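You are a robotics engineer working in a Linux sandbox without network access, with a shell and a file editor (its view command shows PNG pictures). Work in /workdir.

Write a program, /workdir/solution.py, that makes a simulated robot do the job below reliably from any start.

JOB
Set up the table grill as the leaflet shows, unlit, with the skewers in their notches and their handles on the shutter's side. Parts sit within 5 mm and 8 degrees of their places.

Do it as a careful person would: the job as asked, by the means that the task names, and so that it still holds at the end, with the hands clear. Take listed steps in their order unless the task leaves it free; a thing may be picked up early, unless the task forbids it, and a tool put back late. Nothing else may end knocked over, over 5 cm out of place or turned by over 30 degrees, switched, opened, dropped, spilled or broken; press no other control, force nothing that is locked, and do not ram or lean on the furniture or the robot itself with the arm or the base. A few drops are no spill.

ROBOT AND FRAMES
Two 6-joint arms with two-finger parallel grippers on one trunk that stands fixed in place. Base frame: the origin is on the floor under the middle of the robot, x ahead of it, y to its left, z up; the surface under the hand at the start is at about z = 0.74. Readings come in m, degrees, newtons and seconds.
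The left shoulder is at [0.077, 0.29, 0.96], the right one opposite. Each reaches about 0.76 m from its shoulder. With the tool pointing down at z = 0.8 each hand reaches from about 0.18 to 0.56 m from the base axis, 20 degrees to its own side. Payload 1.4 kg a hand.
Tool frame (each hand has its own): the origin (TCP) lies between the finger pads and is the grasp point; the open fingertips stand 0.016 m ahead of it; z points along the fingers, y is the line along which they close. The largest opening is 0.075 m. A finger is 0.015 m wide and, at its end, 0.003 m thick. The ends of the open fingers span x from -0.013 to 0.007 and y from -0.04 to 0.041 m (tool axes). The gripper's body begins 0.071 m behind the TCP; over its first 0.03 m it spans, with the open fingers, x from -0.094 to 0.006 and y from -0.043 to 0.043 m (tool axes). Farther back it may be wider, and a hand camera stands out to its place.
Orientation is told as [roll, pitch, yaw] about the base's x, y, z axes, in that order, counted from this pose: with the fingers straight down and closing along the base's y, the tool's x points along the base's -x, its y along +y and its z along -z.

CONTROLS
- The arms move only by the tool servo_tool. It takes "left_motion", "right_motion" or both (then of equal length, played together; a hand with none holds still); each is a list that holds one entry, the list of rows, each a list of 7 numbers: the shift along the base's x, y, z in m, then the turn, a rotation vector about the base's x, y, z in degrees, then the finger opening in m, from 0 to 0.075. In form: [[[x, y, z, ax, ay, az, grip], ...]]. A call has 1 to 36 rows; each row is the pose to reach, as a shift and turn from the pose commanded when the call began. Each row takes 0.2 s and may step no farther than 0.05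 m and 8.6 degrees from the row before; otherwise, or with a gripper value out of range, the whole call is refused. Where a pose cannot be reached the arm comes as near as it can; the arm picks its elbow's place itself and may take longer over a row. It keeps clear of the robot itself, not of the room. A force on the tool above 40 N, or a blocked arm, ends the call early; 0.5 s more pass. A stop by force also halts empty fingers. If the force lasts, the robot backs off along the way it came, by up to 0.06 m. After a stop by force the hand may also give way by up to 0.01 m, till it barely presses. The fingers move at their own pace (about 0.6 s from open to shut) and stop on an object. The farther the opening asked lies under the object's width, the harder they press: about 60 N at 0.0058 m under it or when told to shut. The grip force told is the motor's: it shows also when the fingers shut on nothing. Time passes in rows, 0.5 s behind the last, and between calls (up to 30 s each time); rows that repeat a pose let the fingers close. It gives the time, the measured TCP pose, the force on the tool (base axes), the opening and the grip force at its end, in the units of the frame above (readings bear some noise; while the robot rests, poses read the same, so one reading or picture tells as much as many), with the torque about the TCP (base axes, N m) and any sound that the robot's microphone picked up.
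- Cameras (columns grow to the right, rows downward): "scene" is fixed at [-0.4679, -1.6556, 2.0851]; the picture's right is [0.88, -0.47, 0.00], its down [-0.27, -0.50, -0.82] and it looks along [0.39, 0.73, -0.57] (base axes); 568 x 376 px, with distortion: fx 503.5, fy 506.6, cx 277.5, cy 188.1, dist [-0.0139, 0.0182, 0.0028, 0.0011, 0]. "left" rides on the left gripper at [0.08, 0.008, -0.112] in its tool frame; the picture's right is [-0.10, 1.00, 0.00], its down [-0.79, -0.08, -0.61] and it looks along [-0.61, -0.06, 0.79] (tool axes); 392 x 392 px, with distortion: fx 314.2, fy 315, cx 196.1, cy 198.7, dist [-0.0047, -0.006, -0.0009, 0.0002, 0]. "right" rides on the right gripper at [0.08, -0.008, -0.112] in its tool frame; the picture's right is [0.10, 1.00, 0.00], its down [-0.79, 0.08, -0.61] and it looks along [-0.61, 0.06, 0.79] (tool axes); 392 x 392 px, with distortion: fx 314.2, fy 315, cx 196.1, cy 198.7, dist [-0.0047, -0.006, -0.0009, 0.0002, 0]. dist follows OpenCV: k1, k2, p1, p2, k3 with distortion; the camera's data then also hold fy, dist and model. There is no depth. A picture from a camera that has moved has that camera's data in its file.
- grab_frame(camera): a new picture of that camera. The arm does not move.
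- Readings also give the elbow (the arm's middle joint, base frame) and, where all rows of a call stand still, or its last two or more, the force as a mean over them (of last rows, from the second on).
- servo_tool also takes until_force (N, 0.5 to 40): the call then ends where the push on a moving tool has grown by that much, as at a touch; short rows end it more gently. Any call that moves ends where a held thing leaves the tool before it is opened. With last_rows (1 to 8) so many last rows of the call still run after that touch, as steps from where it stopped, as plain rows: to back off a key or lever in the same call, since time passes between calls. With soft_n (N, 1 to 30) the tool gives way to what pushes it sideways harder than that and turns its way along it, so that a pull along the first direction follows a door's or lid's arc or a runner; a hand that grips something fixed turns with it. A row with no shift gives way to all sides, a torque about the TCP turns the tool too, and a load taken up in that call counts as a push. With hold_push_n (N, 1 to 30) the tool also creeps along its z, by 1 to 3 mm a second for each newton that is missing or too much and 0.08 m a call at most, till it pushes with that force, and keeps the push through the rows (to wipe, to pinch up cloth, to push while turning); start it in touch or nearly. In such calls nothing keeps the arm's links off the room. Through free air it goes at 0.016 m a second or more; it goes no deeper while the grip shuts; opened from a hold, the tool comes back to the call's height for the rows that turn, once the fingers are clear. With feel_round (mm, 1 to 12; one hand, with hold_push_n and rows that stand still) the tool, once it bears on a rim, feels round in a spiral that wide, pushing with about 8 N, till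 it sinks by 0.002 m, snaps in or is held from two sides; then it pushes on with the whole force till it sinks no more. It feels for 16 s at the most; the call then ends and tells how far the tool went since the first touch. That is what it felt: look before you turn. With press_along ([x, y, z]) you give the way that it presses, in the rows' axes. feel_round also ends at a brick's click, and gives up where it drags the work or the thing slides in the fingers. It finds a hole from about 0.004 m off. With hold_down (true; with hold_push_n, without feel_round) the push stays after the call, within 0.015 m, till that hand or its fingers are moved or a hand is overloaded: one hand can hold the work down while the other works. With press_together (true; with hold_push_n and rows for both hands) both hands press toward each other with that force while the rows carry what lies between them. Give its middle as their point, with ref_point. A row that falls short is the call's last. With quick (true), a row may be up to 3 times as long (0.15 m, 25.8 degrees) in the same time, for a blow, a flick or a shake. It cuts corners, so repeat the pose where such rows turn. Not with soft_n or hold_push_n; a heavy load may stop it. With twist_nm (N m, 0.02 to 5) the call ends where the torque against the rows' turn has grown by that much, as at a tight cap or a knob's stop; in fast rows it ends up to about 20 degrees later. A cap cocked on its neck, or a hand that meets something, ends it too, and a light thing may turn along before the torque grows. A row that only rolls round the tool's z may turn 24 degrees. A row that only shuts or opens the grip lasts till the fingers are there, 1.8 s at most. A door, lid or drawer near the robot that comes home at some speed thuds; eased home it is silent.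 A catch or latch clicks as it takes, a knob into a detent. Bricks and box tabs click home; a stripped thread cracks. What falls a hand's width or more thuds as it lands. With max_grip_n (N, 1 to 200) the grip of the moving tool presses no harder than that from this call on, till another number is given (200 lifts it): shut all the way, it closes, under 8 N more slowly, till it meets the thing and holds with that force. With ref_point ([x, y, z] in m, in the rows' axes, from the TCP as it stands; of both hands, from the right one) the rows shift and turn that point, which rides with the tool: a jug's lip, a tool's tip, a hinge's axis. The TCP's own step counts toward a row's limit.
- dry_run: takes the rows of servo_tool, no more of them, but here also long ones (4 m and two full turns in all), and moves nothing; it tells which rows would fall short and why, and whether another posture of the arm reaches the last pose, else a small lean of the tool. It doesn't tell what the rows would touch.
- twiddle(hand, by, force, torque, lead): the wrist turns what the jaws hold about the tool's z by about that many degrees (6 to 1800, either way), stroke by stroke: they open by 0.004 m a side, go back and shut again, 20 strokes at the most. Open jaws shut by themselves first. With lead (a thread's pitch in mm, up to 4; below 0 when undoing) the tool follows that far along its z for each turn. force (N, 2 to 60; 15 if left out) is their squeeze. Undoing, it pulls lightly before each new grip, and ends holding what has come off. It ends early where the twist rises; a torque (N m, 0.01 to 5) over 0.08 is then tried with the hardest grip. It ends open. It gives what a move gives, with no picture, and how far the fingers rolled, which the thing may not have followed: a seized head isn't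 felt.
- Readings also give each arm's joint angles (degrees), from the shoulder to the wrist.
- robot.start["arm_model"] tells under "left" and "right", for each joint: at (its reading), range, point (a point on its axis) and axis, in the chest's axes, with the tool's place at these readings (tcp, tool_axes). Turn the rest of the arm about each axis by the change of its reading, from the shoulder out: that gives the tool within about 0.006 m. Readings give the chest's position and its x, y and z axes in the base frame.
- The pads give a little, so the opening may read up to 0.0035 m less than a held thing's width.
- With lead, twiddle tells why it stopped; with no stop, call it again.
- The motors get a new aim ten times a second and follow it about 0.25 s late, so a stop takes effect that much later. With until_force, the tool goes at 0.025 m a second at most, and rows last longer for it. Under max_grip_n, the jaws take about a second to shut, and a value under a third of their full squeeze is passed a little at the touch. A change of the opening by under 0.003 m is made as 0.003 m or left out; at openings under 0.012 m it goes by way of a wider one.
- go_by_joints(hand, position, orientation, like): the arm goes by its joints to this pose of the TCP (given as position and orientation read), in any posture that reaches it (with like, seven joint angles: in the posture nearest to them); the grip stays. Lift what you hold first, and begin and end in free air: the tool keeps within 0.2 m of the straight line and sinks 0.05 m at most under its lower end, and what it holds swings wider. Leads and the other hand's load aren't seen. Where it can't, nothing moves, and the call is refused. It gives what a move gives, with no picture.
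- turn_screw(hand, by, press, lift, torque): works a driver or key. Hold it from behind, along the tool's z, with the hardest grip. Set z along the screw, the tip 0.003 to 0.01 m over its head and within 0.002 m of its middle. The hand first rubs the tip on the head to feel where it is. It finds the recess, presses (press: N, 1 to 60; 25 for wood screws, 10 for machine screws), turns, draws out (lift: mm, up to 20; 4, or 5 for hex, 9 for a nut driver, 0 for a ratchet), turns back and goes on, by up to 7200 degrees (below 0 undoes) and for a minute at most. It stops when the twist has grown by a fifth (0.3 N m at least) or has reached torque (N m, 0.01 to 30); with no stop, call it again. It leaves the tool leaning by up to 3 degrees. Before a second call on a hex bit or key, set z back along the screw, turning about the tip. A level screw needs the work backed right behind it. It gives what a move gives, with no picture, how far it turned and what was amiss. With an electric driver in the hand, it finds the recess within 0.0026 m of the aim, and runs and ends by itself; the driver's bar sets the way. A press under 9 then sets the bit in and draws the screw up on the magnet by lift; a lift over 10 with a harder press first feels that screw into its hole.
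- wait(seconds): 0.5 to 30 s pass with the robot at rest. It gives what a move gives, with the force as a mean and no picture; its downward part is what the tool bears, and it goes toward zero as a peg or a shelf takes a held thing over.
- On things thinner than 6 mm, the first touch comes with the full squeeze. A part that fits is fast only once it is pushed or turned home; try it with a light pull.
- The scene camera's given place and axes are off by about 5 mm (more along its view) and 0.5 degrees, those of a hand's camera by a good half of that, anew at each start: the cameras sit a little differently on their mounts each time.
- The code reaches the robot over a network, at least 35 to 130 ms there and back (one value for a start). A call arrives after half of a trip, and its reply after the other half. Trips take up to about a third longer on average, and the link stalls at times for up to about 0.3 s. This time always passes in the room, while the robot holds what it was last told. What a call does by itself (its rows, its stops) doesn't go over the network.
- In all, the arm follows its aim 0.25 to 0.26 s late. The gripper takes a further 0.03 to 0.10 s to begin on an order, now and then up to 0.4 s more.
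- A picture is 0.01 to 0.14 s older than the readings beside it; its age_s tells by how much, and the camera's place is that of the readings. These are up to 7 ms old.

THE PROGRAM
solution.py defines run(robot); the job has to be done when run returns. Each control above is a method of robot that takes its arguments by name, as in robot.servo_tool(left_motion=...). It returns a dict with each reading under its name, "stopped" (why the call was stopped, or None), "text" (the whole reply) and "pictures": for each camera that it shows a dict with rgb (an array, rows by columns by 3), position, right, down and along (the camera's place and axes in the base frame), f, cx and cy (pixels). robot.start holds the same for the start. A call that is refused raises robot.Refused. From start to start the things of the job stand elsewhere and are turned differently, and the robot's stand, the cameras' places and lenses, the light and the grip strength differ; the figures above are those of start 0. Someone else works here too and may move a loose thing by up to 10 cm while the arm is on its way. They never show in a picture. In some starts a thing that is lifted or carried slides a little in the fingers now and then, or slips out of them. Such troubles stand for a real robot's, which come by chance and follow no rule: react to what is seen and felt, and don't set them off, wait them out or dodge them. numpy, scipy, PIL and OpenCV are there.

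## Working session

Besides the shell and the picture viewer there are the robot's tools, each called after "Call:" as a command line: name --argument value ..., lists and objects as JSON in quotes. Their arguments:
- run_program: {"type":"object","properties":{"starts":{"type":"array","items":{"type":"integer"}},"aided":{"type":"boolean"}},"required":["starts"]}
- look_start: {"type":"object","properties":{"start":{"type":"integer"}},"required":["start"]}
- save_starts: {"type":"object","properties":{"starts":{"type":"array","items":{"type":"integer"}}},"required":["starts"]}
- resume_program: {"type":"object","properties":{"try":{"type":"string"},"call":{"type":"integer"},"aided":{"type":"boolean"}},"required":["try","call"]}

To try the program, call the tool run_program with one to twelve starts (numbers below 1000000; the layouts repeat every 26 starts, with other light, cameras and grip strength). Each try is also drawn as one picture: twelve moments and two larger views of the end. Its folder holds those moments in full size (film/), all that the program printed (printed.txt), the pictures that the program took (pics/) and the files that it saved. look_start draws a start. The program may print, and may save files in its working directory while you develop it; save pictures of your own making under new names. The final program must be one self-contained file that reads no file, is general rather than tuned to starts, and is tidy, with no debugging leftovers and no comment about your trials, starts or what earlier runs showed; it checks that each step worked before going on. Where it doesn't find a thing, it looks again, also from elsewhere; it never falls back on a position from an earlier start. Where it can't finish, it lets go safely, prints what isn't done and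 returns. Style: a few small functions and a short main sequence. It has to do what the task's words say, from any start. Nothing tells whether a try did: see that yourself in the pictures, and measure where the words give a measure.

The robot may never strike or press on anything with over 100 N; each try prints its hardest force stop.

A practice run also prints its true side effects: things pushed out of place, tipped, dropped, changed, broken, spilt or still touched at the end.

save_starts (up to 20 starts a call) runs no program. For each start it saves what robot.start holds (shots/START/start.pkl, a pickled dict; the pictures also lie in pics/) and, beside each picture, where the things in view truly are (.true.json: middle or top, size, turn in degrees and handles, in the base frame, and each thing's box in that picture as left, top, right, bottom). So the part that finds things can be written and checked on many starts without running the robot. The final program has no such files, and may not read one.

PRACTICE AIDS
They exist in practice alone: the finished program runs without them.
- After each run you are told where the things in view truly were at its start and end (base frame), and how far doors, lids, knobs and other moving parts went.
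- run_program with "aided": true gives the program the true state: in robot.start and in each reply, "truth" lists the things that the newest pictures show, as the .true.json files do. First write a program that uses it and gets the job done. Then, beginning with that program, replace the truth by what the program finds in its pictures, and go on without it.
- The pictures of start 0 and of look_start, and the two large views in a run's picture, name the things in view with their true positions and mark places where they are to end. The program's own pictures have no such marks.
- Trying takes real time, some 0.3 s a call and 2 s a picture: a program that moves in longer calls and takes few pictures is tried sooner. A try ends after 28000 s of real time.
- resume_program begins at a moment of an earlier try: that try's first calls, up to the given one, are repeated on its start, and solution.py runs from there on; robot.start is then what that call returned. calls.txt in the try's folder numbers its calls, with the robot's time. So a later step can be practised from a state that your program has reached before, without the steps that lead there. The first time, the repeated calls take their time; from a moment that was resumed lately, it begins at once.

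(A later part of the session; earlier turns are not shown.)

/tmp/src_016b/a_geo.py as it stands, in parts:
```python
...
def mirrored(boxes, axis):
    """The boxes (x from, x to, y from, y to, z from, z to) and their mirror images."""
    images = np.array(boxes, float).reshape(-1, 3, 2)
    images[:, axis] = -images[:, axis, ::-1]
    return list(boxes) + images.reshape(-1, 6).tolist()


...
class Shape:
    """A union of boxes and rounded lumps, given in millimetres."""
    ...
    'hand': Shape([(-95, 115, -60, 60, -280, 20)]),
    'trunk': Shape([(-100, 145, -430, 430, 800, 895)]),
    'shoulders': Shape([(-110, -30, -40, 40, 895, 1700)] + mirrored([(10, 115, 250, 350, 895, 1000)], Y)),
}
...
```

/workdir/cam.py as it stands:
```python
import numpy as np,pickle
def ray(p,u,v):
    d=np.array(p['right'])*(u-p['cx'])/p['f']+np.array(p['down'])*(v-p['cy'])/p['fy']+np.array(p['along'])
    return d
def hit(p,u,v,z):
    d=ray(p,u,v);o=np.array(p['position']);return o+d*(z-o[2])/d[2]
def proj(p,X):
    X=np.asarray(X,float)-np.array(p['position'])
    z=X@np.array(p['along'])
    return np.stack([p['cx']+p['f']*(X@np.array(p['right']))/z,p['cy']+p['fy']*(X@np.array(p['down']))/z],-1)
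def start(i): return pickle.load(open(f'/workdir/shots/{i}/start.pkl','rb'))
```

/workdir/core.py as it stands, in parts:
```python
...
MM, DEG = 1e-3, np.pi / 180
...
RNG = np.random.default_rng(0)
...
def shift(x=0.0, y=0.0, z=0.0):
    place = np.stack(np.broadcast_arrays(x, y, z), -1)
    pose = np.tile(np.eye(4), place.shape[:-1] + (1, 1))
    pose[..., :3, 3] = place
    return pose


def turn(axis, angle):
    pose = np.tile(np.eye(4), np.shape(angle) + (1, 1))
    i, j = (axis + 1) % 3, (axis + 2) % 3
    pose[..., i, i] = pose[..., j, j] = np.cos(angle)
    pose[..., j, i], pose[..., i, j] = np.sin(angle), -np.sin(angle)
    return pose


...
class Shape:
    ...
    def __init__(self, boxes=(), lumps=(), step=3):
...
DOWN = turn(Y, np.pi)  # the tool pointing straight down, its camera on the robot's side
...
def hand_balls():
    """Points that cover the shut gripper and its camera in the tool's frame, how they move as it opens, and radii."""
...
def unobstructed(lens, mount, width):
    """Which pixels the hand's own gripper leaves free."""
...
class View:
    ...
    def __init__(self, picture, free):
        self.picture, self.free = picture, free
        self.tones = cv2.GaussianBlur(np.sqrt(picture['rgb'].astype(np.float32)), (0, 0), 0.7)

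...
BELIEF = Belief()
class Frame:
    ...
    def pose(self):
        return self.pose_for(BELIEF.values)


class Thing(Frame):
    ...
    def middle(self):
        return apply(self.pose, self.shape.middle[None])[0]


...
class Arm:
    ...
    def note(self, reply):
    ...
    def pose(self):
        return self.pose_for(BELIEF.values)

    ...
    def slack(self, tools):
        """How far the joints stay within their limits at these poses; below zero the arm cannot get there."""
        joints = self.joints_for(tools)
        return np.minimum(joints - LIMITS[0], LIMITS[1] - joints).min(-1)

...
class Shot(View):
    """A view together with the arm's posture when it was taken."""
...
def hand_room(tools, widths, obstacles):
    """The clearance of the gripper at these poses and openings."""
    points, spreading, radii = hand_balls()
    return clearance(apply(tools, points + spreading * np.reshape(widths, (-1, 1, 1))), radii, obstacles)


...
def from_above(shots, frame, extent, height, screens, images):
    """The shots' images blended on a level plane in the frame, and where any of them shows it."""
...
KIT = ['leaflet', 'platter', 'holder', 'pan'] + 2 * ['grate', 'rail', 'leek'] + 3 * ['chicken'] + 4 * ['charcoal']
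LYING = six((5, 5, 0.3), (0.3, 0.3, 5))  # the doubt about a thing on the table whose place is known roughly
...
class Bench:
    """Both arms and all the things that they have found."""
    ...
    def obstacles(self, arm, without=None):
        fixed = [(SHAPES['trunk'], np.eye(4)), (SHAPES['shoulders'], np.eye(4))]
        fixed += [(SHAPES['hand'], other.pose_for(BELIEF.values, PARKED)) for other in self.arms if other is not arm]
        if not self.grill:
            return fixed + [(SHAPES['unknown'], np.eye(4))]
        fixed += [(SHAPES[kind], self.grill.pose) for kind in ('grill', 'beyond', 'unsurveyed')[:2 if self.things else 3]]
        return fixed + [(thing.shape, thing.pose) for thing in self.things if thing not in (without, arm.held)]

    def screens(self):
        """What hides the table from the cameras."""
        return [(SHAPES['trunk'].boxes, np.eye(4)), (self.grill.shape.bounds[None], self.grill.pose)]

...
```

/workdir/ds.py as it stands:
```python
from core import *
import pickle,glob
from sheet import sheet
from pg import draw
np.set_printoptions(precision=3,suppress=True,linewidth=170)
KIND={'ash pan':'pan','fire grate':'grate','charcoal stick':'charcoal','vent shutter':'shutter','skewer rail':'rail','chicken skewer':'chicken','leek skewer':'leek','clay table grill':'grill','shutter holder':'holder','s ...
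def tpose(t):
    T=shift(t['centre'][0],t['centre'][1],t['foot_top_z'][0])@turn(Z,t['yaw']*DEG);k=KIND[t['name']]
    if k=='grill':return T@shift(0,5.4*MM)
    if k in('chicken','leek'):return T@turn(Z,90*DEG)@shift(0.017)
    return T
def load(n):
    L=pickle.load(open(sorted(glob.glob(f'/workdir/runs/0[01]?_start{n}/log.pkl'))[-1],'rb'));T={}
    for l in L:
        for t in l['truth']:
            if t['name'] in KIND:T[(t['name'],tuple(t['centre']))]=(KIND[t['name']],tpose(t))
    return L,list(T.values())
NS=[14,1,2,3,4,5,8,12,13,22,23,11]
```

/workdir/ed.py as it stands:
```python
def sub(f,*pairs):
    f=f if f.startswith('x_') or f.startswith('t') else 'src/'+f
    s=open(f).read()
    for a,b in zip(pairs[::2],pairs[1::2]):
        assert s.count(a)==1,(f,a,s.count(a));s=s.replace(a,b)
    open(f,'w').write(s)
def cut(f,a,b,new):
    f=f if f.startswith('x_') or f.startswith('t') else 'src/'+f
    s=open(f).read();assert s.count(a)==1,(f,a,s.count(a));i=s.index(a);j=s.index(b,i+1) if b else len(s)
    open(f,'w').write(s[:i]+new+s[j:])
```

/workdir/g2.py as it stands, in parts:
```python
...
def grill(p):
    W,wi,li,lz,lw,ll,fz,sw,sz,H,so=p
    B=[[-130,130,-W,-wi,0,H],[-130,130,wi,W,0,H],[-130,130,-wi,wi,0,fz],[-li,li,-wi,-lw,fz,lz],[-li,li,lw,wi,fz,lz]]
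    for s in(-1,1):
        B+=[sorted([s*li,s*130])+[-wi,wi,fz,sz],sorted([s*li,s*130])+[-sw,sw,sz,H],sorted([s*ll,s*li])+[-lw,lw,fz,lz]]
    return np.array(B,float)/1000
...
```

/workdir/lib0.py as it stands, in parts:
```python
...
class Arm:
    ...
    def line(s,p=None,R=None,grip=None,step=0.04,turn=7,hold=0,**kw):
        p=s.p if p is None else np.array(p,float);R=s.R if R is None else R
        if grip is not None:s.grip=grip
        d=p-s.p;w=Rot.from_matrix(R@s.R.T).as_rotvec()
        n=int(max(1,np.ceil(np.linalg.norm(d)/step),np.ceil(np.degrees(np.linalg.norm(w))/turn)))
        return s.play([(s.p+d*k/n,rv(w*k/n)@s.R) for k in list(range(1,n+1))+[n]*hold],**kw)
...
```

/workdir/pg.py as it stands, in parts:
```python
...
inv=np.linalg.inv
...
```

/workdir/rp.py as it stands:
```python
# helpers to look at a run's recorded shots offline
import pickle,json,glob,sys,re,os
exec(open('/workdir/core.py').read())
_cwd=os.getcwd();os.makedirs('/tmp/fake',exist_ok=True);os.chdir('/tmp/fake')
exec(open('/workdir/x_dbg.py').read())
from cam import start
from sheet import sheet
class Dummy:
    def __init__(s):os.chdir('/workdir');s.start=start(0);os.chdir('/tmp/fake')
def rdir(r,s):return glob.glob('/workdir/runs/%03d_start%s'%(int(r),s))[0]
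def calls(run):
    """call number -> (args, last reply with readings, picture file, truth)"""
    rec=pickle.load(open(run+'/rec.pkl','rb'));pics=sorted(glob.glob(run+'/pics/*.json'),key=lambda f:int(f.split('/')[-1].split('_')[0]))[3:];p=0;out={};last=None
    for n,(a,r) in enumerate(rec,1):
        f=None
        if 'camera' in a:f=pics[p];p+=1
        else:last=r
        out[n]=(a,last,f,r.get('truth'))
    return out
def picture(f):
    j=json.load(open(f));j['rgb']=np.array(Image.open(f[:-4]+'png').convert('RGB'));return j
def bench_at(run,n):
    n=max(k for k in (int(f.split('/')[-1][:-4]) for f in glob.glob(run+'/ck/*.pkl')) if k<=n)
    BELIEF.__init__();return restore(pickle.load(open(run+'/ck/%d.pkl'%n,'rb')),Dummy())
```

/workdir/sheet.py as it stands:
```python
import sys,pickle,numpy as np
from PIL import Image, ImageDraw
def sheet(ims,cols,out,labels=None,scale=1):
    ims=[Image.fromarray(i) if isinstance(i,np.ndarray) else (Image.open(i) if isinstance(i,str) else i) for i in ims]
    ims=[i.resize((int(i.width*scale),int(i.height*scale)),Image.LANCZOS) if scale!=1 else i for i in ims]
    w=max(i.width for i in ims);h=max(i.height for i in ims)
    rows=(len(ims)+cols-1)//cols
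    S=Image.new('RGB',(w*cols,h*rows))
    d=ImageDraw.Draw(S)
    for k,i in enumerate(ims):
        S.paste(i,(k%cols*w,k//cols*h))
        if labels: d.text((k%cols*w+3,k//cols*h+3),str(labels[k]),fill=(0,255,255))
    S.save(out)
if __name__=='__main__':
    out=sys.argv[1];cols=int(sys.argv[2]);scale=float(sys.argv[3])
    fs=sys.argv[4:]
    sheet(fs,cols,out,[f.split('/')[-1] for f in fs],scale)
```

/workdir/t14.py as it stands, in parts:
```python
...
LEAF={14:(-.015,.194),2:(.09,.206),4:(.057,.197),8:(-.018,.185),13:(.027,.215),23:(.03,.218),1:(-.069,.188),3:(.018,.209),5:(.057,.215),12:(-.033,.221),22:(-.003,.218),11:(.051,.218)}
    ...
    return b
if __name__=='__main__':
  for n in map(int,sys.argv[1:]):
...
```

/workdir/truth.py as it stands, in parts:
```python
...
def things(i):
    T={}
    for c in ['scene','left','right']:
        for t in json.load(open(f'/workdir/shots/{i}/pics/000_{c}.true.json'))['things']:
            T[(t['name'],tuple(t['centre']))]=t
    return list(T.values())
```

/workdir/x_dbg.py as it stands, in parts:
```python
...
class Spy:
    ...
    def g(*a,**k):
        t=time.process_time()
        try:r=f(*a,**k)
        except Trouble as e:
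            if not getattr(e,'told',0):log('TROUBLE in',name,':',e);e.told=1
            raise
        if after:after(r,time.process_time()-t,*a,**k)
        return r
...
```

```bash
cd /workdir; export OMP_NUM_THREADS=1; cat > /tmp/chk.py <<'E'
import sys;sys.path.insert(0,'/workdir')
from rp import *
ims=[]
for st in (6,0):
  run=rdir(18,st);C=calls(run);S=[];b=bench_at(run,40)
  for n,(a,r,f,_) in C.items():
    if f and 10<n<36:
        arm=b.arms['right' in f];arm.note(r);p=picture(f);S.append(Shot(arm,p,unobstructed(p,inv(arm.pose)@arm.camera.pose,arm.width)))
  m,seen=from_above(S,b.grill.pose,(-.6,.5,-.36,.40),0,b.screens(),lambda s:np.moveaxis(s.picture['rgb'],-1,0))
  im=Image.fromarray(np.uint8(np.moveaxis(m,0,-1).transpose(1,0,2)[::-1])).resize((734,508),Image.BICUBIC);d=ImageDraw.Draw(im)
  for y in(-.28,-.26):d.line((0,(.4-y)/.0015,60,(.4-y)/.0015),fill=(255,0,0));d.line((400,(.4-y)/.0015,430,(.4-y)/.0015),fill=(255,0,0))
  ims.append(im)
sheet(ims,2,'/workdir/view/a.png',[6,0])
E
python /tmp/chk.py; python - <<'E'
from ed import sub
sub('a_geo.py',"'trunk': Shape([(-100, 145, -430, 430, 800, 895)])","'trunk': Shape([(-100, 168, -430, 430, 790, 866)])","(-110, -30, -40, 40, 895, 1700)] + mirrored([(10, 115, 250, 350, 895, 1000)]","(-110, -30, -40, 40, 866, 1700)] + mirrored([(10, 115, 250, 350, 866, 1000)]")
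E
python build.py; (python t16.py 1 8 5 14 3 12 > /tmp/a0 &  python t16.py 11 13 23 22 > /tmp/a1; wait); cat /tmp/a0 /tmp/a1
```

```text
1 43 |1.6 shu l0.0 |1.8 pan r1.1 |0.5 gra l0.5 |1.2 gra r1.2 |2.6 cha l0.8 |3.4 cha r0.6 |2.6 cha l0.8 |3.7 cha r0.9 |0.6 rai l0.1 |0.1 rai l0.0 |0.1 chi l0.1 |0.2 lee l0.1 |8.3 chi l4.1 |0.2 chi l0.1 |0.9 lee l0.8 [no way to handle the chicken 0.63 0.07]
8 85 |2.2 shu l0.2 |8.1 pan r2.2 |3.1 gra r2.4 |1.8 gra r1.8 |7.9 cha r0.3 |6.0 cha r0.6 [no way to handle the charcoal 0.51 0.04] |15.2 cha r1.2 |11.0 rai r1.3 [the rail does not go into its place 0.52 -0.07] |1.8 rai r0.8 |1.3 chi l1.0 |4.2 lee l4.2 |2.6 chi l2.5 |14.1 lee l7.6 |1.0 lee r1.0 [no way to handle the chicken 0.75 0.16]
5 48 |1.6 shu l0.0 |13.4 pan l7.1 |0.1 gra l0.1 |1.4 gra r1.3 |2.6 cha l0.8 |4.3 cha r2.1 |5.6 cha l3.2 |12.3 cha l8.8 |0.3 rai l0.0 |0.1 rai l0.0 |0.0 chi l0.0 |0.1 lee l0.1 |0.1 chi l0.1 |5.7 lee l0.7 |1.0 lee r0.7 |0.3 chi l0.3
14 64 |1.6 shu l0.0 |0.0 pan l0.0 |0.0 gra l0.0 |0.1 gra l0.0 |1.8 cha l0.0 |2.1 cha l0.1 |2.7 cha l0.5 |7.8 cha l5.5 |0.1 rai l0.0 |0.3 rai l0.0 |0.0 chi l0.0 |0.0 lee l0.0 |0.0 chi l0.0 |0.0 lee l0.0 |0.0 chi l0.0
3 55 |1.6 shu l0.0 |1.4 pan r1.4 |1.2 gra r1.2 |0.1 gra r0.0 |3.2 cha l0.4 |1.8 cha r0.0 |3.0 cha l0.6 |1.9 cha r0.0 |0.8 rai r0.3 |0.3 rai r0.0 |0.2 chi l0.1 |0.4 lee l0.3 |1.5 chi l1.2 |11.2 lee l11.1 |5.8 chi l3.5
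12 62 |1.6 shu l0.0 |0.2 pan r0.1 |0.5 gra l0.5 |0.0 gra r0.0 |2.2 cha l0.3 |1.9 cha r0.0 |3.9 cha l2.1 |6.7 cha r0.8 |1.8 cha r0.0 |0.1 rai l0.0 |2.7 rai l2.3 |0.0 chi l0.0 |0.0 lee l0.0 |0.0 chi l0.0 |0.1 lee l0.1 |0.1 chi l0.1
11 44 |1.6 shu l0.0 |1.8 pan r1.1 |0.5 gra l0.5 |1.2 gra r1.2 |1.8 cha l0.0 |3.4 cha r0.6 |6.5 cha r0.0 |2.4 cha l0.2 [no way to handle the charcoal 0.66 -0.02] |0.6 rai l0.1 |0.1 rai l0.0 |0.1 chi l0.1 |8.0 lee l2.2 |1.7 lee r0.7 |0.2 chi l0.1 [no way to handle the leek 0.64 0.14] |1.0 chi l0.3
13 42 |1.6 shu l0.0 |2.6 pan r1.5 |2.2 gra l2.2 |1.5 gra r1.5 |3.7 cha l0.0 |4.5 cha r0.0 |6.6 cha l3.0 |6.2 cha r1.1 |4.2 rai l1.2 |1.3 rai l0.6 |0.4 chi l0.3 |1.3 lee l1.2 |0.8 chi l0.7 |4.8 lee l3.3 [no way to handle the chicken 0.71 0.24]
23 90 |1.7 shu l0.0 [no way to handle the pan 0.68 -0.20] |2.1 gra l2.1 |2.4 gra r2.4 |5.8 cha l0.8 |7.6 cha r2.1 |18.7 cha r0.0 |14.6 cha l0.9 [no way to handle the charcoal 0.76 0.04] |10.2 rai l0.5 [the rail does not go into its place 0.52 0.09] |2.1 rai l1.0 |0.7 chi l0.7 |7.4 lee l2.6 |0.8 lee l0.7 |2.5 chi l2.5 [no way to handle the leek 0.77 0.24] |6.5 chi l1.2 |1.3 chi r1.2
22 54 |2.2 shu l0.5 |10.6 pan l7.9 |0.0 gra l0.0 |0.7 gra l0.7 |1.8 cha l0.0 |3.0 cha l0.6 |3.5 cha l1.6 |8.6 cha l6.7 |0.1 rai l0.0 |0.1 rai l0.0 |0.0 chi l0.0 |0.0 lee l0.0 |0.0 chi l0.0 |0.7 lee l0.7 |0.0 chi l0.0
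```

View /workdir/view/a.png

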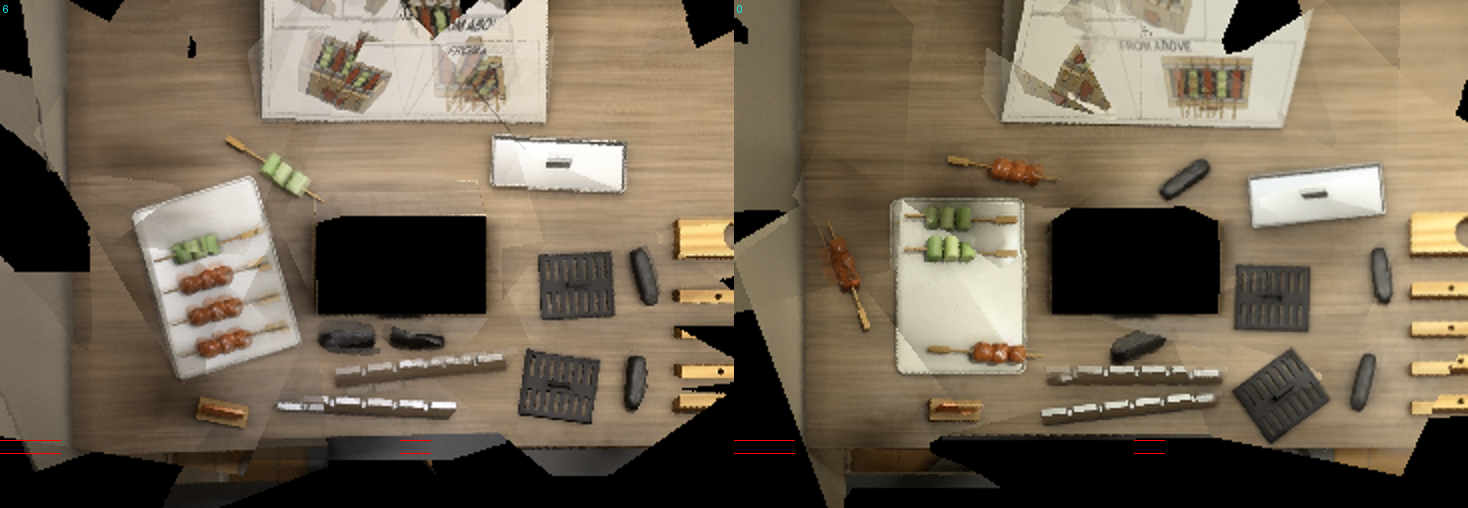

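```bash
cd /workdir; export OMP_NUM_THREADS=1; cat > lay.py <<'E'
# true layouts from all that was saved
import json,glob,pickle,os
from ds import *
import t14
def layout(n):
    T={}
    def add(t):
        if t['name'] in KIND and not any(k==KIND[t['name']] and norm(np.subtract(c,t['centre']))<.012 for k,c in T):T[KIND[t['name']],tuple(t['centre'])]=tpose(t)
    for f in glob.glob('/workdir/shots/%d/pics/*.true.json'%n)+glob.glob('/workdir/shots/%d/pics/*.true.json'%(n+26)):
        for t in json.load(open(f))['things']:add(t)
    if n in NS:
        for l in load(n)[0]:
            for t in l['truth']:add(t)
    L=[(k,p) for (k,_),p in T.items()]
    return L,t14.LEAF.get(n,(0,.2))
if __name__=='__main__':
    for n in range(26):
        L,_=layout(n);g=[p for k,p in L if k=='grill'];print(n,len(L),g and g[0][:2,3],dict(Counter(KIT+['grill','shutter'])-Counter([k for k,_ in L]+['leaflet'])))
E
python lay.py; cat > u5.py <<'E'
import sys;from lay import *
from cam import start
import core
class R:start=start(0)
def bench_for(n,without=()):
    BELIEF.__init__();Shot.locate=lambda *a,**k:1;b=Bench(R);L,leaf=layout(n)
    for k,p in L:
        t=Thing(k,p,LYING)
        if k=='grill':b.grill=t
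        else:b.things.append(t)
    b.things.append(Thing('leaflet',b.grill.pose@shift(*leaf)@turn(X,-30*DEG),LYING));return b
if __name__=='__main__':
  hand_balls()[2][hand_balls()[2]==.028]=.019
  for n,xy in [(1,(.63,.07)),(11,(.66,-.02)),(11,(.64,.14)),(13,(.71,.24)),(8,(.75,.16)),(23,(.76,.04)),(23,(.77,.24)),(23,(.68,-.2))]:
    b=bench_for(n);part=min(b.things,key=lambda t:norm(t.middle[:2]-xy));print('==',n,part.kind,(inv(b.grill.pose)@part.pose)[:2,3],'yaw',round(np.arctan2(*(inv(b.grill.pose)@part.pose)[1::-1,0])/DEG))
    for x in {'pan':(0,),'charcoal':(-30,0,30)}.get(part.kind,(-90,-50,-23.5,0,23.5,55)):
      o=[]
      for arm in b.arms:
        N=40000;skew,lean,tilt=RNG.uniform((-180,-70,-40),(180,70,80),(N,3)).T
        w=(8 if abs(x)>40 or part.kind=='pan' else 27)*MM
        tools=part.pose@shift(x*MM,0,.013)@turn(Z,skew*DEG)@turn(X,lean*DEG)@turn(Y,-tilt*DEG)@DOWN@shift(0,0,-.014)
        ok=np.flatnonzero(arm.slack(tools)>0);room=hand_room(tools[ok],w+.008,[o for o in b.obstacles(arm,part)]) if len(ok) else np.zeros(0)
        ok=ok[room>.001];sk=abs((skew[ok]+90)%180-90)
        if len(ok):i=np.argmin(sk**2+lean[ok]**2);o.append('%s n=%d skew %.0f lean %.0f tilt %.0f'%(arm.side[0],len(ok),sk[i],lean[ok][i],tilt[ok][i]))
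      if o:print('  ',x,*o)
E
python u5.py
```

```text
0 17 [0.465 0.013] {'platter': 1}
1 18 [0.515 0.063] {}
2 18 [0.466 0.062] {}
3 18 [ 0.516 -0.037] {}
4 18 [0.465 0.213] {}
5 18 [0.515 0.113] {}
6 16 [] {'platter': 1, 'grill': 1}
7 16 [] {'platter': 1, 'grill': 1}
8 18 [ 0.616 -0.037] {}
9 16 [] {'platter': 1, 'grill': 1}
10 16 [0.466 0.113] {'platter': 1, 'holder': 1}
11 18 [0.515 0.063] {}
12 18 [0.415 0.063] {}
13 18 [0.565 0.013] {}
14 18 [0.391 0.409] {}
15 16 [] {'platter': 1, 'grill': 1}
16 16 [] {'platter': 1, 'grill': 1}
17 16 [0.465 0.013] {'platter': 1, 'holder': 1}
18 16 [] {'platter': 1, 'grill': 1}
19 16 [0.465 0.113] {'platter': 1, 'holder': 1}
20 16 [ 0.466 -0.037] {'platter': 1, 'holder': 1}
21 16 [0.465 0.063] {'platter': 1, 'holder': 1}
22 18 [0.427 0.374] {}
23 18 [0.615 0.063] {}
24 16 [] {'platter': 1, 'grill': 1}
25 15 [0.465 0.063] {'holder': 1, 'leek': 1, 'shutter': 1}
== 1 chicken [-0.027  0.115] yaw -169
   -90 l n=2 skew 73 lean -20 tilt 38 r n=11 skew 69 lean 33 tilt 47
   -50 l n=13 skew 73 lean -25 tilt 33
   -23.5 l n=3 skew 75 lean -22 tilt 26
   0 l n=3 skew 72 lean -21 tilt 26
   23.5 l n=1 skew 85 lean -22 tilt 19
   55 l n=66 skew 46 lean -44 tilt -24
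== 11 charcoal [0.079 0.143] yaw -111
   -30 r n=31 skew 43 lean 7 tilt 48
   0 r n=11 skew 45 lean 19 tilt 45
== 11 leek [-0.059  0.129] yaw 11
   -90 l n=1381 skew 2 lean -2 tilt -36
   -50 l n=410 skew 4 lean 4 tilt 53
   -23.5 l n=14 skew 51 lean -19 tilt 34
   0 l n=32 skew 71 lean -3 tilt 30
   23.5 l n=24 skew 61 lean -10 tilt 34
   55 l n=38 skew 12 lean -4 tilt 53
== 13 chicken [-0.215  0.144] yaw -16
   -90 l n=1380 skew 9 lean -26 tilt 49
   -50 l n=1497 skew 10 lean 27 tilt -29
   -23.5 l n=182 skew 17 lean 23 tilt -23
   0 l n=209 skew 8 lean 27 tilt -8
   23.5 l n=195 skew 26 lean -26 tilt -5
   55 l n=573 skew 16 lean -27 tilt 19
== 8 chicken [-0.178  0.136] yaw 9
   -90 l n=233 skew 25 lean 18 tilt 52
   -50 l n=298 skew 17 lean 27 tilt 49
== 23 charcoal [0.022 0.148] yaw 163
== 23 leek [-0.194  0.154] yaw -163
   55 l n=937 skew 11 lean 32 tilt 47
== 23 pan [0.266 0.069] yaw -12
   0 r n=2906 skew 11 lean 10 tilt -31
```

```bash
cd /workdir; ls; ls src; wc -l src/*.py x_*.py; ls runs* tries* 2>/dev/null | tail -20
```

```text
build.py
cam.py
cases
core.py
cs.py
ds.py
e1.py
e2.py
e3.py
ed.py
f1.py
f2.py
g1.py
g2.pkl
g2.py
g3.pkl
g3.py
g4.pkl
g4.py
hs.py
j1.py
j2.py
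kin.py
l1.py
l2.py
l3.py
lay.py
lg.py
lib0.py
ov.py
p1.py
p2.pkl
p2.py
pg.py
pics
plot.py
replay.py
rp.py
runs
sheet.py
shots
solution.py
src
start0
t1.py
t10.py
t11.py
t12.py
t13.py
t14.py
t15.py
t16.py
t2.py
t3.py
t4.py
t5.py
t6.py
t7.py
t8.py
t9.py
truth.py
u1.py
u2.py
u3.py
u4.py
u5.py
view
x_dbg.py
x_fric.py
x_main.py
x_survey.py
a_geo.py
b_see.py
c_arm.py
d_plan.py
e_find.py
f_bench.py
g_grip.py
h_hand.py
  285 src/a_geo.py
  180 src/b_see.py
  214 src/c_arm.py
   91 src/d_plan.py
   99 src/e_find.py
  164 src/f_bench.py
  123 src/g_grip.py
  250 src/h_hand.py
  131 x_dbg.py
   20 x_fric.py
   21 x_main.py
   60 x_survey.py
 1638 total
016_start14
016_start2
016_start3
016_start4
016_start6
016_start7
017_start0
017_start1
017_start10
017_start12
017_start13
017_start14
017_start22
017_start3
017_start4
017_start5
017_start6
017_start8
018_start0
018_start6
```

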